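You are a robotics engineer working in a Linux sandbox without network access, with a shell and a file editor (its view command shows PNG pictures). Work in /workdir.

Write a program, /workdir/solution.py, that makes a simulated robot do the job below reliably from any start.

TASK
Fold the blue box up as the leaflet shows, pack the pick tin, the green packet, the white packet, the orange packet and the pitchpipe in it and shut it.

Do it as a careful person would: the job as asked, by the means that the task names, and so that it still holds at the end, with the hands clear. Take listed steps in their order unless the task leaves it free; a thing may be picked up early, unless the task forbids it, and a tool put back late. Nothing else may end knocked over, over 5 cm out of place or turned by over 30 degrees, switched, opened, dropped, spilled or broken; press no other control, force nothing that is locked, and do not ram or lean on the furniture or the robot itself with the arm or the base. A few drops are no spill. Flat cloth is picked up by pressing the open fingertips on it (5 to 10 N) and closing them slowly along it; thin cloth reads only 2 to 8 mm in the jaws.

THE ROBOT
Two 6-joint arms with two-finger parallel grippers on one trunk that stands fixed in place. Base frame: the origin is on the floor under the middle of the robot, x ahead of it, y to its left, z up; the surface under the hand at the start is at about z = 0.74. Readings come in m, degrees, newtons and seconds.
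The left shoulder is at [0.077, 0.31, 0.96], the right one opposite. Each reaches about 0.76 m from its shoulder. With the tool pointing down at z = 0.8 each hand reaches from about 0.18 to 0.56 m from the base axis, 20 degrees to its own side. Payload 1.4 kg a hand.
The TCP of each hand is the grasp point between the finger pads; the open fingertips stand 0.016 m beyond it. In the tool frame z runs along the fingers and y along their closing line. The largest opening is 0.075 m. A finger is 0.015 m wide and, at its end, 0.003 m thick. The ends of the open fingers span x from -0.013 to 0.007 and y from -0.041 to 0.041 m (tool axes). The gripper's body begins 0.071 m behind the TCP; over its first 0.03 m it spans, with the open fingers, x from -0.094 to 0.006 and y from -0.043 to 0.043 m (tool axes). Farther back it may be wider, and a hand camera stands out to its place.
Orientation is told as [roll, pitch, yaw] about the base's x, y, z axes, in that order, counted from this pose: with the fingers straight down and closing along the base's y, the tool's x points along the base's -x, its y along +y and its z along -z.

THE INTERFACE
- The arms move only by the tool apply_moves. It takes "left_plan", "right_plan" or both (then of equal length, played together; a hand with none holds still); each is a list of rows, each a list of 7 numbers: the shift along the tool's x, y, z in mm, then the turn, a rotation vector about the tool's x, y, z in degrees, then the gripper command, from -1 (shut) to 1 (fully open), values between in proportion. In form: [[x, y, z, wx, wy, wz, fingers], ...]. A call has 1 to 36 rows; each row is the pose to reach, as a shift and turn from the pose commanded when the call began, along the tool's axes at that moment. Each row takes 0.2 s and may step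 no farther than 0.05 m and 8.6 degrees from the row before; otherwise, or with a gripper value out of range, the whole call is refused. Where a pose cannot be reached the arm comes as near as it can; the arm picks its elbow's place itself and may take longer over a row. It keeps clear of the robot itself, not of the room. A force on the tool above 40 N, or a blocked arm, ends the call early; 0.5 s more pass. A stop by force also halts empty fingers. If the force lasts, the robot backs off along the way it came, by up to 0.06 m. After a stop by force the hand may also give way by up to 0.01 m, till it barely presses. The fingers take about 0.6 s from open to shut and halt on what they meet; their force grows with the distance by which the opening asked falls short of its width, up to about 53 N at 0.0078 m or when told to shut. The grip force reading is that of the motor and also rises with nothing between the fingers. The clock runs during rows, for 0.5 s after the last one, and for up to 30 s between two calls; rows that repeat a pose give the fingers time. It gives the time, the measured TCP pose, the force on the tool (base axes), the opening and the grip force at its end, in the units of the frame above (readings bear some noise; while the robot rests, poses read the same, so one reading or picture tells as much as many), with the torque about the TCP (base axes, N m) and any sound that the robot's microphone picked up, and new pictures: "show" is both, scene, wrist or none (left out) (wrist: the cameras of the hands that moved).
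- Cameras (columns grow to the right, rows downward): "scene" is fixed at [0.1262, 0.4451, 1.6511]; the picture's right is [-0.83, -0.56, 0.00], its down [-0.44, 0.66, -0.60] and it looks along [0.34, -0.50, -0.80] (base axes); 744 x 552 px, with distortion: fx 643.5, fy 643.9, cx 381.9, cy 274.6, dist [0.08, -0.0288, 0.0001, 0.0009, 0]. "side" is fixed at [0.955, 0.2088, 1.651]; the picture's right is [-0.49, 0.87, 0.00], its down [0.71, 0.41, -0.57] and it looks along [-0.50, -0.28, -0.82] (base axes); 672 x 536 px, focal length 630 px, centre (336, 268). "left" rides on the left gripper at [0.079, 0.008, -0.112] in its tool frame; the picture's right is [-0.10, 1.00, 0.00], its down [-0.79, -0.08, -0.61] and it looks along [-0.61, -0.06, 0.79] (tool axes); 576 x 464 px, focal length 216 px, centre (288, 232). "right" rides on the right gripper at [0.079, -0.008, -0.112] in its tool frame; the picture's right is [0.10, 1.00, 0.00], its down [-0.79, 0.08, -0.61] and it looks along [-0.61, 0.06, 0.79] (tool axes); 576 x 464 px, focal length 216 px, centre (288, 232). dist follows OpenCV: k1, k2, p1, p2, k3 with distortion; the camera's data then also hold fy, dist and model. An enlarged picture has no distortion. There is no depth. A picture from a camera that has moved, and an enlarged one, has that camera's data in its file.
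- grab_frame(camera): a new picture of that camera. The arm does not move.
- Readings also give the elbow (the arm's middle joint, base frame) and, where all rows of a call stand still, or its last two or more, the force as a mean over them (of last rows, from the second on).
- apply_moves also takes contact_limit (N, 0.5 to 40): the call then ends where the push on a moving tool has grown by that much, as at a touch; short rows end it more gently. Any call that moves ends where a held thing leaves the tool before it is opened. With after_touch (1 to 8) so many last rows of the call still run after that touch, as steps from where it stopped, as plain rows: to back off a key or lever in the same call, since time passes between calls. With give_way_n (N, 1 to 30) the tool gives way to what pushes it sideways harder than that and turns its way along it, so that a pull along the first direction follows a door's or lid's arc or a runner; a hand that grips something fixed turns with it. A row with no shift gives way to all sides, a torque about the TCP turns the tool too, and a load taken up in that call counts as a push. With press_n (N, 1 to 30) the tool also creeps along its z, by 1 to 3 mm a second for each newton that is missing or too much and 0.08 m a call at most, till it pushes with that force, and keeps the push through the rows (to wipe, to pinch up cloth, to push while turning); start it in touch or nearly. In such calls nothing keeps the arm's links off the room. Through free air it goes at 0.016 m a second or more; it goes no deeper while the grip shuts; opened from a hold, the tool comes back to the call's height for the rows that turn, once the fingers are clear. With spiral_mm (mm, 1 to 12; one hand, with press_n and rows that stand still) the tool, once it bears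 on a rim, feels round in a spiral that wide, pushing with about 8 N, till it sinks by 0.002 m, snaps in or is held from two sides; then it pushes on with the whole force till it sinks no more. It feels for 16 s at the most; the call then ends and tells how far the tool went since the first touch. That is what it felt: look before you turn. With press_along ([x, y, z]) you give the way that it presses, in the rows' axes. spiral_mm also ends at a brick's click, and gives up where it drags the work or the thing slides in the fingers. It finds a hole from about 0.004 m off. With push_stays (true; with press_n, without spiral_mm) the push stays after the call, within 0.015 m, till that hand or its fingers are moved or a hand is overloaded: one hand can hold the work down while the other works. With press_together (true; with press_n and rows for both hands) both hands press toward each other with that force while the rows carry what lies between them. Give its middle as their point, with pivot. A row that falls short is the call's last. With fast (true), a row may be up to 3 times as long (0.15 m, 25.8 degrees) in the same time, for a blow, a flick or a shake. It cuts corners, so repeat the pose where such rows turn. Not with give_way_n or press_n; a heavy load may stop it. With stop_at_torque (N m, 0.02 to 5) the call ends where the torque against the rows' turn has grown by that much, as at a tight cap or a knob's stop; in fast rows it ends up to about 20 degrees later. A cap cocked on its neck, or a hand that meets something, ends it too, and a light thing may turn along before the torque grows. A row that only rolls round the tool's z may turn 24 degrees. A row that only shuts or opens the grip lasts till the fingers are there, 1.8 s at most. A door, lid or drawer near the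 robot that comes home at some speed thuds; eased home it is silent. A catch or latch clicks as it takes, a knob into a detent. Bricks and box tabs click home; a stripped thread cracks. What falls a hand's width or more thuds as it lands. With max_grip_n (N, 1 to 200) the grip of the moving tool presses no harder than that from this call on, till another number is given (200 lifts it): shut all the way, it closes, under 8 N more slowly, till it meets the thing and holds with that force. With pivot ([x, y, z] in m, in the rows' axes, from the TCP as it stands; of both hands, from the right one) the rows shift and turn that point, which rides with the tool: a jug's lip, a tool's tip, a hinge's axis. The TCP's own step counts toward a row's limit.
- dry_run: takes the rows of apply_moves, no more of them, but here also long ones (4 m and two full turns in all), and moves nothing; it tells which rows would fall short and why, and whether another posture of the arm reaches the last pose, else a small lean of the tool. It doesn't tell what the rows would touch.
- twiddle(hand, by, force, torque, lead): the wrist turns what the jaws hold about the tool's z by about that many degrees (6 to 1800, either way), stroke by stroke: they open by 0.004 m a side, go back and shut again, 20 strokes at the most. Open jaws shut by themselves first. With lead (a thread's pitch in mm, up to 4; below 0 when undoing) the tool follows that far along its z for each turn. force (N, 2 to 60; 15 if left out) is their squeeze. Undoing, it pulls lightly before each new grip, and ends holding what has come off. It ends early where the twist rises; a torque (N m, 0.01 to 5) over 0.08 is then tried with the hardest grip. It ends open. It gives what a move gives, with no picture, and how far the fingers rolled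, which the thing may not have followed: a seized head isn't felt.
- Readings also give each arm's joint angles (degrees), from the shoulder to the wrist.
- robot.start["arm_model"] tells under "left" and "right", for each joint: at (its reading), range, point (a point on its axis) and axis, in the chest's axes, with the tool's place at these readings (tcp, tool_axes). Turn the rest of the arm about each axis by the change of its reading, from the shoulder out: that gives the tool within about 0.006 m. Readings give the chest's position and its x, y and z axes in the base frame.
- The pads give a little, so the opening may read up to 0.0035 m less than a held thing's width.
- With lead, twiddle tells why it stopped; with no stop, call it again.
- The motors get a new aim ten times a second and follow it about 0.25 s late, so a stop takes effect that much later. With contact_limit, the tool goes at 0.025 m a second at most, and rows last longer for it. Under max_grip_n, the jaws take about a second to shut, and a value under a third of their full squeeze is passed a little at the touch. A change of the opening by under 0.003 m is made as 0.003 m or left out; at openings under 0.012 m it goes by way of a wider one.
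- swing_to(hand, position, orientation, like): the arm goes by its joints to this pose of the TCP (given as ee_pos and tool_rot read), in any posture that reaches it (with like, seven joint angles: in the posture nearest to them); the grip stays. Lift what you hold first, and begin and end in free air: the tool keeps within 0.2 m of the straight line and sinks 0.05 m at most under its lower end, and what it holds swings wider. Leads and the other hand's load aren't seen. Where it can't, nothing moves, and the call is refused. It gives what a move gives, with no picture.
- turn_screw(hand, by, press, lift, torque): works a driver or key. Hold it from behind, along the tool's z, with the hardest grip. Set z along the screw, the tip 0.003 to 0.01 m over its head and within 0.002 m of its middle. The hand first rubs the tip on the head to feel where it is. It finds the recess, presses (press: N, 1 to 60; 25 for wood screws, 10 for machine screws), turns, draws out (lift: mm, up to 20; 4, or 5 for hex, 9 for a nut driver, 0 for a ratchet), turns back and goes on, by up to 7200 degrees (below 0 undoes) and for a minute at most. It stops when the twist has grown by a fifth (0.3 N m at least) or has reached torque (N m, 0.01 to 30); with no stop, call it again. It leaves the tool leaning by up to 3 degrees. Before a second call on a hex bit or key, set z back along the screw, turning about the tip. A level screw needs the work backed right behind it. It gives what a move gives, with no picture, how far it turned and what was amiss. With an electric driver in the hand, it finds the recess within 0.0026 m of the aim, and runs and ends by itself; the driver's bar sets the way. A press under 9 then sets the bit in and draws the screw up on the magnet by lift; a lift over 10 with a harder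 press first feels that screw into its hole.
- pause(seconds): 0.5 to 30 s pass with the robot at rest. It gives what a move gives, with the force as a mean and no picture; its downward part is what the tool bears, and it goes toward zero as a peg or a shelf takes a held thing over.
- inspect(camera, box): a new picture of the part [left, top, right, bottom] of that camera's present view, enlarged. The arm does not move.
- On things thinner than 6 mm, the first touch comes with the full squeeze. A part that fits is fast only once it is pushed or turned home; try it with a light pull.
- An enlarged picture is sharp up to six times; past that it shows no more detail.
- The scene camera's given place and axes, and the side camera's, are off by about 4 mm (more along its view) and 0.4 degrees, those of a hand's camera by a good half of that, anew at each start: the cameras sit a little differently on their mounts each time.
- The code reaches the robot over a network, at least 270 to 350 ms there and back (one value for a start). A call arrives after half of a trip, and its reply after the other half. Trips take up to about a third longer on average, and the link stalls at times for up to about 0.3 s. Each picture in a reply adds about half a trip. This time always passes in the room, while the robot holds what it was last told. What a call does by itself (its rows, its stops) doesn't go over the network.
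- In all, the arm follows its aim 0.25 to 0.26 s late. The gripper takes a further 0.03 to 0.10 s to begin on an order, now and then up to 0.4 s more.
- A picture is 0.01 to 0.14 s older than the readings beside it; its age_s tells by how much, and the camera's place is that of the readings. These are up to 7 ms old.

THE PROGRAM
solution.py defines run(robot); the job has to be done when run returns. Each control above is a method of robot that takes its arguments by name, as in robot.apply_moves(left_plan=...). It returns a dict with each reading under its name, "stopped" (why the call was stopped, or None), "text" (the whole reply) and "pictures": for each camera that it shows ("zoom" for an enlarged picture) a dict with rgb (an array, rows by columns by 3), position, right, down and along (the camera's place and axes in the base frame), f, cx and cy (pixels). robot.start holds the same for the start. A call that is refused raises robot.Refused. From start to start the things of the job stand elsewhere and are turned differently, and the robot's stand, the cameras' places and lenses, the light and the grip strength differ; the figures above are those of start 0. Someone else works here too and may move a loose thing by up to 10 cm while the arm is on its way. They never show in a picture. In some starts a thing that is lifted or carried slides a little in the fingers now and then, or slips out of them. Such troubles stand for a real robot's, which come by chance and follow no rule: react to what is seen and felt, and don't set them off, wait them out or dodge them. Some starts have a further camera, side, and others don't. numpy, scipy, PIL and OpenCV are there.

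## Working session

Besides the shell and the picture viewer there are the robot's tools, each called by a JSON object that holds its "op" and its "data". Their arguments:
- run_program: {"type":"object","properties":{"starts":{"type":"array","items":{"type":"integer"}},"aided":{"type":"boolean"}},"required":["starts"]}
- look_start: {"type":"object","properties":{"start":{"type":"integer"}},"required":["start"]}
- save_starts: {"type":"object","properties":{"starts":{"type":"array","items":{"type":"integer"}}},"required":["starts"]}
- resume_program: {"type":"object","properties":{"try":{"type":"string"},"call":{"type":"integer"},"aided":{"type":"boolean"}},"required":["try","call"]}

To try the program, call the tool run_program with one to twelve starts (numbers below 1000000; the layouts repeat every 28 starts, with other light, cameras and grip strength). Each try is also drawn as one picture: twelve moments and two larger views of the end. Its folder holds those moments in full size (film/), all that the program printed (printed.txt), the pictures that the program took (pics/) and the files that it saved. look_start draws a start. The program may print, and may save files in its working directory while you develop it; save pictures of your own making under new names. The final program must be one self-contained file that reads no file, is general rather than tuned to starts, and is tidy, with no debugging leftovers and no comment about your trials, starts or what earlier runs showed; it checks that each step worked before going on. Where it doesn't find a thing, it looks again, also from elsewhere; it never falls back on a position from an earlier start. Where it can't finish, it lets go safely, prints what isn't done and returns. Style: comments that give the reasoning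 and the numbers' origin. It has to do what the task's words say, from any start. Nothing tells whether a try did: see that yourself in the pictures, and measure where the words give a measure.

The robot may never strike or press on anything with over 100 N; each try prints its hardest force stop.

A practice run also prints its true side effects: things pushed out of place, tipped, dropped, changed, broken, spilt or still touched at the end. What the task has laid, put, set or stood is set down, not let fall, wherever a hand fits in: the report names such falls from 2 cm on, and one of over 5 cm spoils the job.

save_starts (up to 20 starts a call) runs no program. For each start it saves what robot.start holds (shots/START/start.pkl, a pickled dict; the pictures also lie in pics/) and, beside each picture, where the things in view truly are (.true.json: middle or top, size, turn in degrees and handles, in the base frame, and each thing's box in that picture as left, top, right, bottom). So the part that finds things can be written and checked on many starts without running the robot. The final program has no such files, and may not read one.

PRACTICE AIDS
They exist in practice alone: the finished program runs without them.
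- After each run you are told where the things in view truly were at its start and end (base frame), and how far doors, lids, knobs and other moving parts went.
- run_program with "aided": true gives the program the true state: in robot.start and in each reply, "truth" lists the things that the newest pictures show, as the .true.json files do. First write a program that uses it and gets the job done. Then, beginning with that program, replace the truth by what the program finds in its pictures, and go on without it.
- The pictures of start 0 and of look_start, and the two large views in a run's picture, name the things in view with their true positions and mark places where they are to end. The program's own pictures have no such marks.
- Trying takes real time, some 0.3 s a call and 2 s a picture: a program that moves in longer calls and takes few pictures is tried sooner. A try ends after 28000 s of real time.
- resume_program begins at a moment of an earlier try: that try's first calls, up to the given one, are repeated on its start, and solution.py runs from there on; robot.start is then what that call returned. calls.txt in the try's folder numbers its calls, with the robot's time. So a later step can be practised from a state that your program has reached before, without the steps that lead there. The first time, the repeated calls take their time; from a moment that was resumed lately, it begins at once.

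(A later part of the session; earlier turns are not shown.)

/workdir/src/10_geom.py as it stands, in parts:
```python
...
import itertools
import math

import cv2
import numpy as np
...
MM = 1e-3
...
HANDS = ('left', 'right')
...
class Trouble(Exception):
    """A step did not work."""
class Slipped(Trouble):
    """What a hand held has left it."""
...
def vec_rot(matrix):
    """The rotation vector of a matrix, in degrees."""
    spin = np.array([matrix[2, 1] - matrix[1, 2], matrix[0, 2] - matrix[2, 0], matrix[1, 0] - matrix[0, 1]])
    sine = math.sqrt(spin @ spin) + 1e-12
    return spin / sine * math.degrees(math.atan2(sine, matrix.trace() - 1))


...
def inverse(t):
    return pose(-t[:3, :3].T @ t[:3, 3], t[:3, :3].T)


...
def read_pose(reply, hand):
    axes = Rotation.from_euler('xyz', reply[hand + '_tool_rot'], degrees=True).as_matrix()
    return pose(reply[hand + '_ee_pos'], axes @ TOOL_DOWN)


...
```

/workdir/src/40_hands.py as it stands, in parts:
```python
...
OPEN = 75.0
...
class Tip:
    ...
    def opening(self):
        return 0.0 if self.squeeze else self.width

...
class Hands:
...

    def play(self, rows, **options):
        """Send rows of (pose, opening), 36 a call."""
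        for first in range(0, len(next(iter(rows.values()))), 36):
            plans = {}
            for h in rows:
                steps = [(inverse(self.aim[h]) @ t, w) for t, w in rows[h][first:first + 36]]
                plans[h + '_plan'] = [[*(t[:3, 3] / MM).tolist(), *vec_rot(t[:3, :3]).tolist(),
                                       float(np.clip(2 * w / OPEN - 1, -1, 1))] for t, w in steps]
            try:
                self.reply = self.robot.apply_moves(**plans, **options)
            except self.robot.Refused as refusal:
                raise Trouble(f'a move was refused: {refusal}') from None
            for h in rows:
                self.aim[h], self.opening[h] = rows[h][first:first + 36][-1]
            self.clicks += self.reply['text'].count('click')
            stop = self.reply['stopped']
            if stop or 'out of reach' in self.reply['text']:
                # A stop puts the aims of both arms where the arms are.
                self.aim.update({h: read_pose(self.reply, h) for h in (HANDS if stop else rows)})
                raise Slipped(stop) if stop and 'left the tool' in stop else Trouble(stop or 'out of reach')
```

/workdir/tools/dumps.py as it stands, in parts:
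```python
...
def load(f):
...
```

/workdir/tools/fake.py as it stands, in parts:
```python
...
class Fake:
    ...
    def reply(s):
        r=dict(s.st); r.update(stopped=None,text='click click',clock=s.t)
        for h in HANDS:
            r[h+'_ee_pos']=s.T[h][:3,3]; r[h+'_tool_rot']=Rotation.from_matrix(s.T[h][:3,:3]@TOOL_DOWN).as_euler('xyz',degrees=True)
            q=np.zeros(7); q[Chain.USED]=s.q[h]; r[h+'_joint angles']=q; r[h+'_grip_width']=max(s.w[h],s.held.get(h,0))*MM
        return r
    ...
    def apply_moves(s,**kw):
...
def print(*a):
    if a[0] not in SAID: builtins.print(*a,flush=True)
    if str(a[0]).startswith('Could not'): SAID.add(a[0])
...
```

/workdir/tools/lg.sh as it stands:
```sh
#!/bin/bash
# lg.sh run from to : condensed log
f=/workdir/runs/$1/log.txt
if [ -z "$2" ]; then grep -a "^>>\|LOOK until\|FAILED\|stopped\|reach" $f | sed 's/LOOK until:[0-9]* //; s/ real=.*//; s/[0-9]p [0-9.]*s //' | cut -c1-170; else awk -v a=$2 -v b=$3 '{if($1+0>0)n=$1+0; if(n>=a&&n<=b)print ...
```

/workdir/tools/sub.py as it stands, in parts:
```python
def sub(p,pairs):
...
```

```bash
cd /workdir && tools/lg.sh 070_start2 278 345 190 | grep -av "LOOK prise"
```

```text
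278 LOOK until:1107 4p 0.7s 800/741 e(-2,-1)-0.8 rs:72(72) rbe:93(93)
>> END turn_ears call 278 t=407 real=471 cpu=28
279 prise:1512 r(-145,-46,73)w74F(0,0,3) box(-2,-1,1)-1/0 
283 prise:1514 r(-145,-47,17)w74F(1,-1,1) box(-2,-1,1)-1/0 
284 prise:1515 r(-149,-47,1)w74F(-2,0,10) box(-2,-1,2)-1/0 
285 prise:1516 r(-145,-48,1)w62F(-3,0,12) box(-4,-1,2)-1/0 
286 prise:1517 r(-146,-48,16)w49F(3,2,18) box(-3,-1,2)-1/0 inner:24 top:11 rfe:93 lfe:93 
287 prise:1519 r(-139,-45,79)w71F(3,2,-1) box(-7,-2,2)-1/0 rfe:88 inner:7 top:0 lfe:91 
290 LOOK until:1107 3p 0.4s 639/607 e(-2,-2)-0.9 inner:4(7)
291 roll_front:1625 l(5,111,68)w35F(0,0,1) r(-175,-42,101)w0F(0,-1,0) box(-2,-2,2)-1/0 
295 LOOK roll_front:1625 4p 0.4s 990/887 e(-3,-2)-1.0
>> Could not lock the front wall (something has been moved); looking again.
296 let_go:1093 l(3,110,67)w51F(2,-1,0) box(-3,-2,2)-1/0 
297 let_go:1093 r(-175,-43,101)w16F(-2,-2,0) box(-3,-2,2)-1/0 
298 rise:981 l(3,110,110)w51F(0,-1,-2) r(-174,-42,111)w16F(-1,0,-2) box(-3,-2,2)-1/0 
302 LOOK until:1107 4p 0.4s 996/941 e(-3,-2)-1.0
303 reach_for_box:1379 r(2,-88,75)w44F(0,0,1) box(-3,-2,2)-1/0 
306 LOOK reach_for_box:1380 3p 0.3s 749/707 e(-3,-2)-1.0
307 tow:1435 r(1,-87,20)w2F(0,-1,2) box(-2,-5,1)-1/0 rs:90 
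308 tow:1437 r(-1,-87,20)w2F(-4,-1,0) box(-5,-4,2)-1/0 
309 tow:1438 r(-0,-90,70)w44F(1,1,-4) box(-5,-4,2)-1/0 rs:79 
312 LOOK settle:1461 3p 0.3s 747/712 e(-3,-2)-0.9
313 roll_front:1625 l(4,110,67)w34F(5,-3,-2) r(-176,-43,101)w0F(1,1,2) box(-3,-2,2)-1/0 
317 LOOK roll_front:1625 4p 0.4s 963/875 e(-4,-2)-1.0
318 roll_front:1627 l(2,89,13)w34F(-5,2,2) box(-4,-2,2)-1/0 
319 roll_front:1628 l(4,85,3)w2F(1,0,18) r(-176,-44,100)w0F(0,0,1) box(-3,-3,1)-1/0 ls:89 
320 roll_inner_wall:1673 r(-186,-44,3)w0F(0,0,2) box(-3,-3,1)-1/0 
321 roll_inner_wall:1674 l(4,85,3)w2F(1,0,18) r(-129,-47,74)w0F(-4,-1,0) box(-2,-4,1)0/0 inner:26 top:16 front:31 
322 roll_inner_wall:1681 l(5,84,6)w2F(-2,2,5) r(-58,-44,24)w29F(-1,1,2) box(-4,-3,1)-1/0 rfe:90 inner:111 top:34 front:89 rs:85 stopped in row 26 (right hand): the held thing left the tool; 
>> Could not lock the front wall (stopped in row 26 (right hand): the held thing left the tool; the commanded pose is now the measured one); looking again.
323 let_go:1093 l(4,87,6)w18F(-2,3,3) r(-59,-45,24)w29F(-1,0,2) box(-4,-4,1)-1/0 ls:86 
324 let_go:1093 l(4,87,6)w18F(-3,3,3) r(-58,-44,23)w44F(2,-1,2) box(-4,-4,1)-1/0 inner:106 top:30 lfe:89 
325 rise:981 l(6,88,113)w18F(-7,5,-2) r(-59,-46,112)w45F(1,-1,-2) box(-19,-5,62)-2/14 ls:84 inner:92 top:22 front:82 rs:84 
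330 until:1107 box(5,-4,7)15/3 ls:79 rfe:87 inner:62 lfe:87 top:16 rs:79 front:49 
335 until:1107 box(5,-4,7)15/3 
339 LOOK until:1107 12p 39.3s 986/707 e(-5,2)-0.8 front:45(49) top:34(16) inner:44(62) ls:85(79) rs:80(79)
340 carry:1295 l(248,129,61)w44F(-6,4,1) box(-5,2,7)-1/3 
343 LOCATE carry:1296 3p white:(-1,-8)1 moved 7
344 carry:1301 l(256,132,49)w44F(-7,6,1) box(-5,2,7)-1/3 
345 carry:1302 l(255,134,11)w44F(0,0,3) box(-5,2,7)-1/3 
```

```bash
cd /workdir && grep -a -i -c "click" runs/070_start*/calls.txt runs/070_start*/printed.txt; sed -n 266,282p runs/070_start0/calls.txt | cut -c1-200; ls runs/070_start0 | grep -v "look\|state"; grep -a -i -h "click" runs/0[4-6]*/printed.txt runs/0[4-6]*/log.txt 2>/dev/null | cut -c1-250 | head -20
```

```text
runs/070_start0/calls.txt:0
runs/070_start10/calls.txt:0
runs/070_start2/calls.txt:0
runs/070_start4/calls.txt:0
runs/070_start7/calls.txt:0
runs/070_start9/calls.txt:0
runs/070_start0/printed.txt:0
runs/070_start10/printed.txt:0
runs/070_start2/printed.txt:0
runs/070_start4/printed.txt:0
runs/070_start7/printed.txt:0
runs/070_start9/printed.txt:0
266 431.8 s apply_moves
267 434.2 s apply_moves
268 435.8 s apply_moves
269 437.4 s apply_moves
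270 438.9 s apply_moves
271 440.8 s apply_moves
272 442.7 s apply_moves
273 444.6 s apply_moves
274 446.3 s apply_moves
275 448.5 s apply_moves
276 451.2 s apply_moves
277 455.7 s apply_moves
278 457.0 s apply_moves
279 458.3 s apply_moves
280 463.0 s apply_moves
281 464.3 s apply_moves
282 466.2 s apply_moves
calls.txt
film
film.png
log.txt
pics
printed.txt
solution.py
   ! heard: click, click
   ! heard: click, click
   ! heard: click, click
216 roll_front:1481 l(6,84,3)w2F(0,0,3) r(-70,-51,47)w0F(0,0,16) box(2,-1,2)0/0 top:80 inner:98 heard: click, click
```

```bash
cd /workdir && python3 - <<'E'
import pickle,glob
for r,n in (('070_start0','286'),('070_start4',None)):
    fs=sorted(glob.glob(f'runs/{r}/look*.pkl'))
    f=[x for x in fs if n and n in x] or [x for x in fs if 'look69' in x]
    d=pickle.load(open(f[0],'rb'))
    print(f[0])
    for k,t in d['truth'].items():
        if 'blue' in k: print('  ',{a:b for a,b in t.items() if a not in('box','pixels')})
E
```

```text
runs/070_start0/look286.pkl
   {'name': 'blue box', 'centre': [0.43, -0.08, 0.741], 'size': [0.173, 0.143, 0.003], 'yaw': -88.0, 'tilt': 0, 'foot_top_z': [0.74, 0.743]}
   {'name': 'blue box inside', 'top': [0.431, -0.08, 0.743], 'size': [0.146, 0.106], 'yaw': -88.0}
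   {'name': 'blue box right front ear', 'centre': [0.363, -0.14, 0.766], 'handles': [[0.362, -0.117, 0.762]], 'moves': 'turns', 'axis': [0.0, 0.02, -1.0], 'pivot': [0.364, -0.169, 0.766], 'now': 89.6, 'shut_open': [90.0, 0.0]}
   {'name': 'blue box wall top', 'centre': [0.361, -0.082, 0.789], 'moves': 'turns', 'axis': [-0.03, 1.0, 0.0], 'pivot': [0.358, -0.083, 0.788], 'now': 79.1, 'shut_open': [90.0, 0.0]}
   {'name': 'blue box inner wall', 'centre': [0.365, -0.082, 0.767], 'handles': [[0.365, -0.082, 0.752]], 'moves': 'turns', 'axis': [-0.03, 1.0, 0.0], 'pivot': [0.364, -0.082, 0.79], 'now': 99.8, 'shut_open': [90.0, 0.0]}
   {'name': 'blue box front wall', 'centre': [0.358, -0.083, 0.765], 'moves': 'turns', 'axis': [-0.03, 1.0, 0.0], 'pivot': [0.358, -0.083, 0.741], 'now': 89.5, 'shut_open': [90.0, 0.0]}
   {'name': 'blue box right side', 'centre': [0.432, -0.167, 0.765], 'moves': 'turns', 'axis': [-1.0, -0.03, 0.0], 'pivot': [0.432, -0.167, 0.741], 'now': 88.7, 'shut_open': [90.0, 0.0]}
   {'name': 'blue box left front ear', 'centre': [0.36, -0.025, 0.766], 'handles': [[0.36, -0.048, 0.757]], 'moves': 'turns', 'axis': [0.0, 0.02, 1.0], 'pivot': [0.359, 0.005, 0.766], 'now': 89.6, 'shut_open': [90.0, 0.0]}
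   {'name': 'blue box left side', 'centre': [0.427, 0.007, 0.765], 'moves': 'turns', 'axis': [1.0, 0.03, 0.0], 'pivot': [0.427, 0.006, 0.741], 'now': 88.6, 'shut_open': [90.0, 0.0]}
   {'name': 'blue box left back ear', 'centre': [0.496, -0.018, 0.766], 'handles': [[0.497, -0.038, 0.757]], 'moves': 'turns', 'axis': [0.0, -0.02, -1.0], 'pivot': [0.495, 0.009, 0.766], 'now': 90.0, 'shut_open': [90.0, 0.0]}
   {'name': 'blue box right back ear', 'centre': [0.499, -0.139, 0.766], 'handles': [[0.499, -0.119, 0.762]], 'moves': 'turns', 'axis': [0.0, -0.02, 1.0], 'pivot': [0.5, -0.165, 0.766], 'now': 90.3, 'shut_open': [90.0, 0.0]}
   {'name': 'blue box back wall', 'centre': [0.525, -0.078, 0.742], 'moves': 'turns', 'axis': [0.03, -1.0, 0.0], 'pivot': [0.501, -0.078, 0.741], 'now': 0.0, 'shut_open': [90.0, 0.0]}
   {'name': 'blue box left lid wing', 'centre': [0.602, 0.031, 0.742], 'handles': [[0.612, 0.045, 0.742]], 'moves': 'turns', 'axis': [1.0, 0.06, 0.0], 'pivot': [0.6, 0.014, 0.742], 'now': 0.2, 'shut_open': [90.0, 0.0]}
   {'name': 'blue box right lid wing', 'centre': [0.613, -0.167, 0.742], 'handles': [[0.624, -0.18, 0.742]], 'moves': 'turns', 'axis': [-1.0, -0.06, 0.0], 'pivot': [0.609, -0.15, 0.742], 'now': 0.1, 'shut_open': [90.0, 0.0]}
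   {'name': 'blue box lid', 'centre': [0.615, -0.043, 0.741], 'moves': 'turns', 'axis': [0.09, -1.0, 0.0], 'pivot': [0.549, -0.049, 0.741], 'now': -0.0, 'shut_open': [90.0, 0.0]}
runs/070_start4/look693.pkl
   {'name': 'blue box', 'centre': [0.432, -0.085, 0.742], 'size': [0.173, 0.143, 0.003], 'yaw': -88.0, 'tilt': 0, 'foot_top_z': [0.74, 0.743]}
   {'name': 'blue box inside', 'top': [0.434, -0.085, 0.743], 'size': [0.146, 0.106], 'yaw': -88.0}
   {'name': 'blue box right side', 'centre': [0.435, -0.172, 0.765], 'moves': 'turns', 'axis': [-1.0, -0.03, 0.0], 'pivot': [0.435, -0.171, 0.742], 'now': 88.7, 'shut_open': [90.0, 0.0]}
   {'name': 'blue box right front ear', 'centre': [0.366, -0.145, 0.766], 'handles': [[0.365, -0.122, 0.762]], 'moves': 'turns', 'axis': [0.0, 0.02, -1.0], 'pivot': [0.367, -0.174, 0.766], 'now': 89.6, 'shut_open': [90.0, 0.0]}
   {'name': 'blue box right back ear', 'centre': [0.502, -0.143, 0.766], 'handles': [[0.501, -0.123, 0.762]], 'moves': 'turns', 'axis': [0.0, -0.02, 1.0], 'pivot': [0.503, -0.17, 0.766], 'now': 90.6, 'shut_open': [90.0, 0.0]}
   {'name': 'blue box front wall', 'centre': [0.361, -0.087, 0.765], 'moves': 'turns', 'axis': [-0.03, 1.0, 0.0], 'pivot': [0.361, -0.087, 0.741], 'now': 89.5, 'shut_open': [90.0, 0.0]}
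   {'name': 'blue box wall top', 'centre': [0.364, -0.087, 0.789], 'moves': 'turns', 'axis': [-0.03, 1.0, 0.0], 'pivot': [0.36, -0.087, 0.788], 'now': 80.5, 'shut_open': [90.0, 0.0]}
   {'name': 'blue box back wall', 'centre': [0.528, -0.082, 0.742], 'moves': 'turns', 'axis': [0.03, -1.0, 0.0], 'pivot': [0.504, -0.083, 0.742], 'now': 0.0, 'shut_open': [90.0, 0.0]}
   {'name': 'blue box inner wall', 'centre': [0.368, -0.087, 0.766], 'handles': [[0.368, -0.087, 0.751]], 'moves': 'turns', 'axis': [-0.03, 1.0, 0.0], 'pivot': [0.367, -0.087, 0.79], 'now': 98.5, 'shut_open': [90.0, 0.0]}
   {'name': 'blue box right lid wing', 'centre': [0.611, -0.19, 0.742], 'handles': [[0.622, -0.203, 0.742]], 'moves': 'turns', 'axis': [-1.0, -0.03, 0.0], 'pivot': [0.608, -0.172, 0.742], 'now': 0.1, 'shut_open': [90.0, 0.0]}
   {'name': 'blue box left front ear', 'centre': [0.362, -0.03, 0.765], 'handles': [[0.363, -0.053, 0.756]], 'moves': 'turns', 'axis': [0.0, 0.01, 1.0], 'pivot': [0.362, 0.0, 0.766], 'now': 89.6, 'shut_open': [90.0, 0.0]}
   {'name': 'blue box left side', 'centre': [0.43, 0.002, 0.765], 'moves': 'turns', 'axis': [1.0, 0.03, 0.0], 'pivot': [0.43, 0.001, 0.742], 'now': 89.3, 'shut_open': [90.0, 0.0]}
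   {'name': 'blue box left back ear', 'centre': [0.5, -0.023, 0.765], 'handles': [[0.501, -0.043, 0.756]], 'moves': 'turns', 'axis': [0.0, -0.01, -1.0], 'pivot': [0.498, 0.004, 0.766], 'now': 87.9, 'shut_open': [90.0, 0.0]}
   {'name': 'blue box left lid wing', 'centre': [0.618, 0.022, 0.742], 'handles': [[0.629, 0.035, 0.742]], 'moves': 'turns', 'axis': [1.0, 0.02, 0.0], 'pivot': [0.616, 0.004, 0.741], 'now': 0.2, 'shut_open': [90.0, 0.0]}
   {'name': 'blue box lid', 'centre': [0.607, -0.092, 0.741], 'moves': 'turns', 'axis': [0.03, -1.0, 0.0], 'pivot': [0.54, -0.094, 0.742], 'now': 0.0, 'shut_open': [90.0, 0.0]}
```

```bash
cd /workdir && for s in 0 2 4 7 9 10; do echo "start $s"; grep -a "prise:1517\|prise:1519\|sweep:.*ls:\|sweep:.*rs:\|>> END\|stopped" runs/070_start$s/log.txt | awk '/END build_front/{exit} {print}' | sed -E 's/^([0-9]+) prise:1517 .*w([0-9]+)F\(([^)]*)\) box[^ ]* ?(.*)/\n  \1 w\2 F\3 [\4]/; s/^[0-9]+ prise:1519 .*box[^ ]* ?(.*)/->\1/; s/^[0-9]+ sweep.*box[^ ]* ?(.*)/ S\1/; s/^>> END ([a-z_]+).*/ END/; s/.*stopped.*/ STOP/' | tr -d '\n' | sed -E 's/(lfe|rfe|lbe|rbe):-?[0-9]+ ?//g; s/ +/ /g' | cut -c1-1100; echo; done
```

```text
start 0
 END END STOP STOP 82 w48 F1,-4,23 [ls:6 ]-> 94 w47 F2,-5,22 [ls:8 ]-> Sls:137 Sls:78 120 w47 F1,2,17 [rs:5 ]-> 132 w47 F1,2,18 [rs:8 ]-> 144 w49 F1,2,20 [rs:41 ]->rs:17 Srs:138 Srs:79 END END 230 w49 F2,2,14 [inner:23 top:12 ]->inner:7 top:0 

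start 2
 END END 116 w47 F1,-4,21 [ls:2 ]-> 128 w47 F1,-4,23 [ls:10 ]-> Sls:138 Sls:79 154 w47 F3,3,19 []-> 166 w48 F1,2,18 [rs:7 ]-> 178 w48 F2,1,19 [rs:39 ]->rs:16 Srs:137 Srs:78 END END 286 w49 F3,2,18 [inner:24 top:11 ]->inner:7 top:0 STOP STOP STOP STOP STOP STOP

start 4
 END END 76 w47 F1,-5,22 []-> 88 w47 F2,-4,21 []-> 100 w47 F1,-5,23 [ls:2 ]-> 112 w47 F0,-4,23 []-> 124 w47 F-1,-5,21 [ls:5 ]-> 142 w47 F1,-5,23 [ls:7 ]-> 154 w47 F2,-4,20 [ls:9 ]-> Sls:137 Sls:79 180 w48 F1,3,17 []-> 192 w47 F1,2,18 []-> 204 w47 F2,3,19 []-> 216 w46 F3,3,16 []-> 228 w47 F1,2,16 []-> 289 w47 F1,2,18 []-> 301 w47 F2,2,17 []-> 313 w47 F2,3,17 []-> 325 w47 F2,3,18 []-> 347 w47 F4,3,17 []-> 365 w46 F2,3,17 [rs:2 ]-> 377 w47 F1,1,15 [rs:36 ]->rs:14 Srs:136 Srs:78 END END 473 w48 F1,1,15 []-> 485 w47 F2,1,15 []-> 497 w47 F0,2,13 []-> STOP STOP 532 w47 F3,2,17 [ls:72 ]-> 550 w47 F4,3,17 []-> 562 w47 F4,2,17 []->ls:75 574 w47 F2,1,14 []->ls:77 596 w47 F4,2,19 []-> 608 w47 F3,2,16 []-> 626 w47 F2,1,15 []-> STOP STOP 662 w47 F6,4,16 [inner:6 ]->

start 7
 END END 121 w47 F-2,-5,24 [ls:3 ]-> 133 w47 F2,-3,20 [ls:6 ]-> 145 w48 F1,-3,21 [ls:8 ]-> Sls:138 Sls:79 171 w48 F4,4,20 [rs:2 ]-> 183 w48 F1,2,18 [rs:7 ]-> 195 w48 F1,2,18 [rs:9 ]-> Srs:136 Srs:78 END END 291 w47 F2,2,15 []->ls:70 303 w48 F2,1,15 [ls:72 ]-> 315 w48 F2,1,16 [ls:74 ]-> 327 w48 F3,1,17 []->ls:77 339 w48 F4,2,16 []-> 357 w48 F3,1,15 []-> 379 w48 F3,2,18 []-> 391 w48 F2,2,16 []-> 403 w48 F3,2,16 []-> 415 w48 F6,2,16 []-> STOP STOP 446 w50 F1,1,15 [inner:25 top:11 ]->inner:8 top:0 STOP STOP

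start 9
 END END 95 w48 F-1,-5,23 []-> 107 w47 F2,-5,24 []-> 119 w46 F1,-4,20 []-> 131 w47 F1,-5,21 [ls:2 ]-> 143 w48 F1,-3,20 [ls:5 ]-> 161 w47 F2,-4,21 [ls:9 ]-> Sls:137 Sls:79 187 w47 F1,2,16 []-> 199 w47 F0,2,16 []-> 211 w48 F2,4,18 []-> 223 w47 F3,4,18 [rs:2 ]-> 235 w47 F0,2,17 []-> 263 w48 F1,1,17 [rs:6 ]-> 275 w47 F2,2,17 []-> 287 w48 F0,2,16 []-> 299 w47 F0,1,16 []-> 311 w47 F2,4,16 [rs:11 ]-> Srs:136 Srs:78 END END 407 w47 F1,2,13 []-> 419 w48 F1,0,13 []-> 431 w48 F1,2,12 []-> 443 w48 F1,0,12 []->ls:72 455 w48 F5,2,12 []-> 483 w48 F2,1,13 []->ls:74 495 w48 F1,0,13 []->ls:75 507 w47 F2,2,13 []->ls:77 519 w48 F0,1,13 []-> 531 w47 F1,1,12 []-> 549 w47 F1,1,13 []-> 571 w48 F2,2,15 []-> 583 w48 F2,1,14 []-> 595 w48 F2,1,12 []-> 607 w48 F1,1,13 []-> 625 w47 F1,1,13 []-> 637 w48 F0,1,13 []-> 659 w48 F2,2,14 []-> 671 w48 F2,2,15 []-> 683 w47 F4,1,14 []-> 701 w48 F5,4,14 []->ls:78 713 w47 F4,4,12 []-> 735 w48 F1,1,13 []-> STOP STOP STOP STOP

start 10
 END END 42 w47 F1,-5,23 [ls:5 ]-> 54 w48 F1,-5,23 [ls:38 ]->ls:16 Sls:138 Sls:79 80 w47 F1,1,19 [rs:5 ]-> 92 w47 F3,4,19 [rs:10 ]-> Srs:138 Srs:79 END END 188 w48 F3,3,17 [ls:73 ]-> STOP STOP 214 w48 F1,1,15 [inner:8 ]-> STOP
```

```bash
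cd /workdir && for r in runs/06[0-9]_*; do if grep -q "def prise" $r/solution.py 2>/dev/null; then echo "$r $(sed -n '/def prise/,/def hold\|def fold_up\|def sweep/p' $r/solution.py | md5sum | cut -c1-6) $(grep -a -c 'prise:' $r/log.txt)"; fi; done
```

```text
runs/060_start1 65e71f 0
runs/060_start12 65e71f 0
runs/060_start2 65e71f 0
runs/060_start21 65e71f 0
runs/060_start3 65e71f 0
runs/060_start7 65e71f 0
runs/061_start1 65e71f 0
runs/062_start1 65e71f 0
runs/062_start10 65e71f 20
runs/062_start2 65e71f 0
runs/062_start4 65e71f 0
runs/063_start10 65e71f 27
runs/063_start2 65e71f 66
runs/063_start4 65e71f 91
runs/064_start0 e43549 35
runs/064_start10 e43549 82
runs/064_start2 e43549 0
runs/064_start4 e43549 203
runs/064_start7 e43549 0
runs/065_start4 e43549 0
runs/066_start4 e43549 0
runs/067_start4 e43549 0
runs/068_start4 e43549 0
runs/069_start10 e43549 0
runs/069_start2 e43549 0
runs/069_start7 e43549 0
runs/069_start9 e43549 0
```

```bash
cd /workdir && sed -n '/def prise/,/def hold\|def fold_up\|def sweep/p' runs/063_start4/solution.py | cut -c1-170; for s in 062_start10 063_start10 063_start2 063_start4; do echo $s; grep -a "prise:" runs/$s/log.txt | grep -av LOOK | sed -E 's/^[0-9]+ prise:[0-9]+ r//; s/box[^ ]* ?//; s/(lfe|rfe|lbe|rbe):-?[0-9]+ ?//g' | awk '{printf "%s | ", $0} /,7[0-9]\)w7[0-9]/{print ""}' | grep -a "w[3-6]" | cut -c1-230 | head -9; done
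```

```text
    def prise(self, panel, edge, out, yaw, lean=(0, 0)):
        """Raise a flat panel by some 15 degrees, enough for a finger to get under it.

        One fingertip stands on the card within the crease and the other just beyond the free
        edge. They squeeze lightly, and the hand rocks inward over the inner one."""
        out = np.array(out)

        def tip(rock, z, width=72):
            place = edge + out * (5 - 36 - width / 2)
            return Tip((*place, z), lean - rock * out, yaw, width, -int(np.sign(rot_z(yaw)[:2, 1] @ out)))

        self.approach(right=tip(0, 70))
        self.expect({panel: (14, 0, 40)})
        self.go(right=[tip(-5, 12)])
        self.go(step=8, right=[tip(-5, 4), tip(-5, 4).pressing(13)])
        self.hands.grip('right', 0, 15)
        width, rock = self.hands.width('right'), 0
        for more, dwell in ((15, 0), (30, 2)):
            if self.hands.width('right') > 36:  # else the finger has slid over the edge
                rock = more
                try:
                    self.go(turn=6, dwell=dwell, right=[tip(rock, 3, width).but(squeeze=True).pressing(22)])
                except Slipped:
                    break
        self.hands.opening['right'] = self.hands.width('right')
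        self.hands.go(self.box.frame, {'right': [tip(rock, 10, width).but(width=72)]}, dwell=0.4,
                      max_grip_n=200)
        self.go(right=[tip(rock / 2, 70)])

    def hold(self, hand, tip, force):
062_start10
(2,104,10)w72F(-6,-6,1)  | (-1,103,3)w72F(5,-1,17)  | (-1,110,1)w51F(4,4,14)  | (-1,105,8)w50F(1,3,24) ls:22  | (1,103,13)w42F(-2,2,20) ls:33  | (1,110,28)w72F(0,0,-1) ls:13  | (1,103,80)w72F(-1,-1,0)  | (-1,-101,68)w72F(5,1,-1)  
(2,-103,12)w72F(-1,1,2)  | (1,-106,2)w71F(6,4,14)  | (0,-111,1)w46F(5,-1,12)  | (-1,-108,8)w45F(0,-2,17) rs:20  | (-1,-105,14)w42F(1,-3,15) rs:34  | (0,-113,30)w72F(4,2,-2) rs:12  | (-1,-102,81)w72F(-2,-1,-1)  | 
063_start10
(1,103,9)w72F(-2,-1,1)  | (-1,103,3)w72F(4,-1,16)  | (-1,111,1)w51F(4,2,14)  | (-1,106,7)w49F(2,2,22) ls:21  | (1,103,13)w42F(2,3,19) ls:34  | (-0,109,27)w72F(-1,-1,-1) ls:14  | (0,102,80)w72F(-6,-4,1)  | (1,-101,72)w72F(0,0,2)  |
(1,-102,10)w72F(-3,-1,1)  | (1,-105,1)w71F(3,4,17)  | (-0,-110,0)w49F(0,-2,17)  | (-1,-107,8)w47F(2,-3,19) rs:21  | (-3,-104,14)w42F(1,-3,15) rs:34  | (-1,-110,27)w72F(6,4,-2) rs:13  | (-0,-101,78)w72F(6,3,-1)  | 
(-143,-46,10)w72F(1,0,2)  | (-146,-48,2)w71F(3,0,24)  | (-152,-48,1)w54F(-1,3,26)  | (-151,-49,10)w51F(1,4,21) inner:12 top:9  | (-147,-49,17)w50F(-1,1,12) inner:25 top:12  | (-149,-47,29)w72F(3,2,-2) inner:8 top:0 ls:72  | (-143,
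063_start2
(-2,104,14)w72F(-1,-1,1)  | (-10,98,-1)w72F(2,0,10)  | (1,112,6)w59F(2,0,20)  | (21,127,35)w58F(-4,-5,13) ls:5 stopped in row 3 (right hand): the force on the tool passed its limit at 48 N (the readings are from | (1,103,68)w73F(3
(3,103,13)w72F(0,0,3)  | (1,103,7)w71F(1,-5,21)  | (1,109,6)w53F(2,2,22)  | (11,117,21)w51F(-7,-5,1) stopped in row 3 (right hand): the force on the tool passed its limit at 43 N (the readings are from | (-0,101,73)w70F(-1,-1,0)  
(1,103,13)w72F(0,1,0)  | (-1,103,7)w72F(2,-3,21)  | (-1,110,6)w52F(0,2,20)  | (-3,104,12)w51F(-2,1,25) ls:23  | (-2,104,17)w43F(-1,1,22) ls:37  | (-2,109,29)w72F(-1,-1,0) ls:15  | (-2,98,80)w72F(-6,-4,0)  | 309 prise:1351 right ha
063_start4
(0,103,10)w72F(-3,-4,1)  | (-0,103,0)w72F(-3,-4,12)  | (0,110,-0)w38F(2,3,12)  | (1,101,3)w21F(3,2,17)  | (0,119,21)w72F(-5,-3,1)  | (-1,102,72)w72F(6,5,-1)  | 
(-1,102,10)w72F(-6,-5,0)  | (-1,102,0)w72F(-3,-5,13)  | (0,109,-0)w39F(-1,-1,12) ls:2  | (-0,106,5)w39F(2,3,22) ls:21  | (-0,103,11)w39F(2,1,21) ls:35  | (-0,114,27)w72F(-2,-1,-1) ls:14  | (-1,102,79)w72F(-7,-5,0)  | 
(1,-102,9)w72F(-3,0,1)  | (-0,-105,0)w71F(3,5,16)  | (-1,-111,-1)w43F(1,-1,15)  | (-2,-108,6)w43F(3,-2,18) rs:19  | (-2,-104,12)w43F(3,-2,17) rs:34  | (-0,-114,28)w72F(1,1,-2) rs:11  | (1,-103,77)w72F(4,3,-1)  | 
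(-143,-47,9)w72F(0,-1,2)  | (-148,-47,-1)w72F(0,-1,12)  | (-145,-48,-1)w60F(0,0,11)  | (-144,-48,8)w47F(3,2,13)  | (-133,-45,6)w0F(0,1,-1)  | (-144,-46,27)w72F(2,1,-1) rs:73  | (-141,-46,81)w72F(4,3,-1)  | (-143,-46,70)w72F(2,1,1)
(-142,-47,10)w72F(2,0,-1)  | (-146,-47,-1)w72F(-2,-1,11)  | (-146,-48,-1)w56F(-1,2,13)  | (-146,-49,9)w52F(0,1,15) inner:12 top:12  | (-144,-49,15)w44F(3,3,11) inner:29 top:8 ls:75  | (-147,-47,28)w72F(3,2,-2) inner:10 top:-1  | (
(196,90,13)w71F(-4,-1,0)  | (192,91,2)w70F(2,-2,16)  | (195,102,2)w34F(-2,0,13) lw:3  | (194,109,11)w72F(3,3,-1) lw:0  | (196,91,71)w72F(2,3,-2) back:12  | 
(196,90,14)w72F(-3,-3,1)  | (192,90,2)w72F(1,0,16)  | (195,102,2)w35F(2,4,13) lw:3  | (194,109,12)w72F(-2,-1,-1) lw:0  | (195,89,71)w72F(3,4,-2)  | 
(193,91,13)w72F(-3,-1,0)  | (191,91,2)w71F(1,-1,16)  | (194,103,2)w34F(2,4,13) lw:3  | (195,108,12)w72F(-1,-1,-1) lw:0  | (194,89,72)w72F(-2,-1,-2)  | 
(195,89,13)w72F(-1,-1,2)  | (191,90,2)w72F(-2,-3,16)  | (195,102,2)w37F(-2,0,12) lw:3 ls:90  | (193,93,4)w23F(0,-1,17)  | (195,106,25)w72F(-5,-3,1)  | (195,90,76)w72F(-3,-3,-1) back:14  | 
```

```bash
cd /workdir && for s in 7 10 4; do echo "start $s"; grep -a "roll_inner_wall\|roll_front:163" runs/070_start$s/log.txt | head -13 | sed -E 's/roll_inner_wall://; s/roll_front://; s/the commanded pose.*//' | cut -c1-200; done
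```

```text
start 7
480 1673 r(-186,-45,3)w0F(-1,0,2) box(-1,-3,1)-0/0 
481 1674 l(7,86,2)w2F(2,0,17) r(-130,-48,72)w0F(-4,1,0) box(-0,-3,1)1/0 inner:29 top:16 front:31 
482 1681 l(7,86,2)w2F(2,2,18) r(-62,-48,29)w33F(-3,1,28) box(-1,-3,1)-0/0 rfe:90 inner:104 top:24 front:90 rs:83 
483 1683 l(7,85,5)w2F(-1,3,4) r(-64,-47,21)w26F(0,2,0) box(-1,-3,2)-0/0 inner:116 top:36 rs:86 stopped in row 5 (right hand): the force on the tool passed its limit at 41 N (the readings are from
499 1678 r(-103,-48,85)w0F(1,1,0) box(-1,-1,1)-0/0 
500 1681 l(3,88,2)w2F(0,1,20) r(-87,-49,20)w28F(-5,0,3) box(-1,-1,1)-0/0 rfe:80 front:60 inner:57 rs:76 
501 1683 l(3,88,2)w2F(0,1,19) r(-81,-49,12)w24F(-4,1,10) box(-1,-1,1)-0/0 rfe:84 front:69 top:12 inner:48 rs:74 
502 1686 l(3,88,2)w2F(0,2,20) r(-85,-49,11)w23F(-1,3,10) box(-1,-1,1)-0/0 rfe:81 front:65 inner:51 
503 1686 l(3,88,2)w2F(0,1,19) r(-84,-50,13)w20F(-1,7,11) box(-1,-1,1)-0/0 top:20 inner:38 rs:70 
504 1686 l(3,88,2)w2F(-1,2,20) r(-84,-50,14)w18F(-1,4,14) box(-1,-1,1)-0/0 rfe:79 front:67 inner:34 rs:67 
505 1691 l(3,88,2)w2F(-1,0,20) r(-84,-50,14)w18F(-2,1,16) box(-1,-1,1)-0/0 top:19 
506 1691 r(-84,-50,14)w18F(-3,1,14) box(0,-1,1)-0/0 
507 1691 l(3,88,2)w2F(-1,1,20) r(-84,-50,14)w19F(-6,0,13) box(0,-1,1)-0/0 inner:37 
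start 10
226 1673 r(-183,-44,1)w0F(0,-1,8) box(-1,1,1)0/0 
227 1674 l(5,85,3)w2F(1,0,16) r(-130,-48,72)w0F(-3,0,0) box(0,1,1)1/0 inner:29 top:20 front:27 
228 1681 l(5,85,2)w2F(1,0,15) r(-60,-48,29)w32F(-3,0,27) box(1,2,1)1/0 inner:104 top:25 front:89 rs:83 
229 1683 l(5,85,3)w2F(1,0,17) r(-61,-47,9)w25F(-2,-1,4) box(1,2,1)1/0 rfe:90 inner:118 top:39 rs:87 
230 1686 l(5,85,3)w2F(0,1,17) r(-63,-45,6)w20F(3,2,2) box(1,2,1)1/0 front:90 inner:124 
231 1686 l(6,83,5)w2F(-1,0,4) r(-66,-45,6)w16F(0,0,0) box(1,2,1)1/0 top:47 stopped in row 3 (right hand): the held thing left the tool; 
232 1691 l(6,83,5)w2F(0,0,2) r(-69,-45,9)w8F(4,2,-4) box(0,1,3)1/1 inner:122 top:57 
233 1691 r(-69,-45,9)w8F(3,2,-4) box(0,1,3)1/1 
234 1691 r(-69,-45,9)w8F(3,2,-4) box(0,1,3)1/1 
235 1692 l(6,83,5)w2F(1,0,3) r(-67,-45,9)w16F(0,0,-3) box(-1,1,2)0/1 inner:119 top:52 
236 1693 l(5,82,5)w2F(-1,0,2) r(-68,-54,80)w40F(0,1,-1) box(-1,-1,2)0/0 rfe:88 inner:71 top:31 front:52 rs:79 
237 1636 l(6,82,5)w2F(-1,1,1) r(-65,-45,59)w0F(0,0,3) box(-1,0,2)0/0 inner:79 top:33 front:50 
238 1637 l(6,83,5)w2F(0,0,3) r(-69,-47,49)w0F(-1,0,18) box(-1,0,2)0/0 inner:88 top:35 front:44 lfe:87 rs:89 
start 4
674 1673 r(-185,-43,1)w0F(1,-1,1) box(-1,0,1)-0/0 
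675 1674 l(5,86,2)w2F(-1,2,15) r(-130,-47,71)w0F(-5,3,-1) box(1,0,1)1/0 inner:22 top:18 front:31 
676 1681 l(4,86,2)w2F(1,1,17) r(-59,-45,20)w30F(-2,-1,4) box(-1,0,1)-0/0 rfe:90 inner:55 top:90 front:88 rs:89 lfe:90 
677 1683 l(4,86,2)w2F(-1,1,17) r(-59,-45,8)w25F(-2,-1,3) box(-1,0,1)-0/0 inner:80 top:80 
678 1686 l(5,86,2)w2F(1,1,16) r(-61,-45,8)w21F(2,1,5) box(-1,0,1)-0/0 top:83 
679 1686 l(5,86,2)w2F(1,1,17) r(-62,-45,8)w18F(1,2,4) box(-1,0,1)-0/0 inner:90 top:78 
680 1686 l(5,86,2)w2F(1,0,18) r(-64,-44,9)w15F(-1,1,2) box(-1,0,1)-0/0 inner:100 front:90 top:72 
681 1691 l(5,86,2)w2F(0,0,16) r(-67,-44,9)w9F(-2,-1,2) box(-1,0,1)1/0 inner:109 
682 1691 r(-66,-44,9)w9F(1,0,1) box(-1,0,1)1/0 
683 1691 r(-66,-44,9)w9F(1,1,0) box(-1,0,1)1/0 
684 1692 l(5,86,2)w2F(0,-1,16) r(-66,-44,9)w16F(0,0,1) box(-1,0,1)1/0 inner:107 
685 1693 r(-68,-54,77)w40F(0,0,-2) box(-1,0,1)1/0 
686 1636 r(-64,-46,56)w0F(-1,0,2) box(-1,0,1)1/0 
```

```bash
cd /workdir
cat tools/sub.py; cat tools/fakeall.sh; ls tools; python3 - <<'E'
import sys; sys.path.insert(0,'tools')
from sub import sub
sub('10_geom.py',[("import math\n","import math\nimport re\n")])
sub('40_hands.py',[(("    def play(self, rows, **options):",None),'')] if 0 else [])
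s=open('src/40_hands.py').read()
i=s.index("    def play(self, rows, **options):")
s=s[:i]+'''    def play(self, rows, holding=False, **options):
        """Send rows of (pose, opening), 36 a call. The robot stops when something leaves its jaws,
        and takes card that springs off a finger for that; unless a hand is `holding`, the rows go on."""
        for _ in range(8):
            plans, count = {}, len(next(iter(rows.values())))
            for h in rows:
                steps = [(inverse(self.aim[h]) @ t, w) for t, w in rows[h][:36]]
                plans[h + '_plan'] = [[*(t[:3, 3] / MM).tolist(), *vec_rot(t[:3, :3]).tolist(),
                                       float(np.clip(2 * w / OPEN - 1, -1, 1))] for t, w in steps]
            try:
                self.reply = self.robot.apply_moves(**plans, **options)
            except self.robot.Refused as refusal:
                raise Trouble(f'a move was refused: {refusal}') from None
            for h in rows:
                self.aim[h], self.opening[h] = rows[h][:36][-1]
            self.clicks += self.reply['text'].count('click')
            stop, done = self.reply['stopped'], 36
            if stop or 'out of reach' in self.reply['text']:
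                # A stop puts the aims of both arms where the arms are, so a hand at rest loses its push.
                moved, rows = tuple(rows), {h: rows.get(h) or [(self.aim[h], self.opening[h])] * count for h in HANDS}
                self.aim.update({h: read_pose(self.reply, h) for h in (HANDS if stop else moved)})
                if not stop or 'left the tool' not in stop:
                    raise Trouble(stop or 'out of reach')
                if holding:
                    raise Slipped(stop)
                row = re.search(r'row (\\d+)', stop)
                done = min(max(int(row[1]) - 2, 0) if row else 36, count - 1)
            if done >= count:
                return
            rows = {h: rest[done:] for h, rest in rows.items()}
        raise Trouble('the robot keeps stopping')
'''
open('src/40_hands.py','w').write(s)
E
```

```text
def sub(p,pairs):
    p='/workdir/src/'+p; s=open(p).read()
    for a,b in pairs:
        if isinstance(a,tuple):
            i=s.index(a[0]); j=s.index(a[1],i) if a[1] else len(s); s=s[:i]+b+s[j:]
        else:
            assert s.count(a)==1,(p,a,s.count(a)); s=s.replace(a,b)
    open(p,'w').write(s)
#!/bin/bash
cd /workdir; (timeout 500 python3 tools/fake.py "${1:-[0,1,2,3,4,5,6,7,8,9,10,11,13]}" > /tmp/f1.txt 2>&1 & timeout 500 python3 tools/fake.py "${2:-list(range(14,20))+list(range(21,28))}" > /tmp/f2.txt 2>&1; wait); cat /tmp/f1.txt /tmp/f2.txt | sed 's/ calls.*cpu//' | cut -c1-230
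cl.py
dumps.py
fake.py
fakeall.sh
lg.sh
load.py
ov.py
relearn.py
sub.py
things.py
u.py
```

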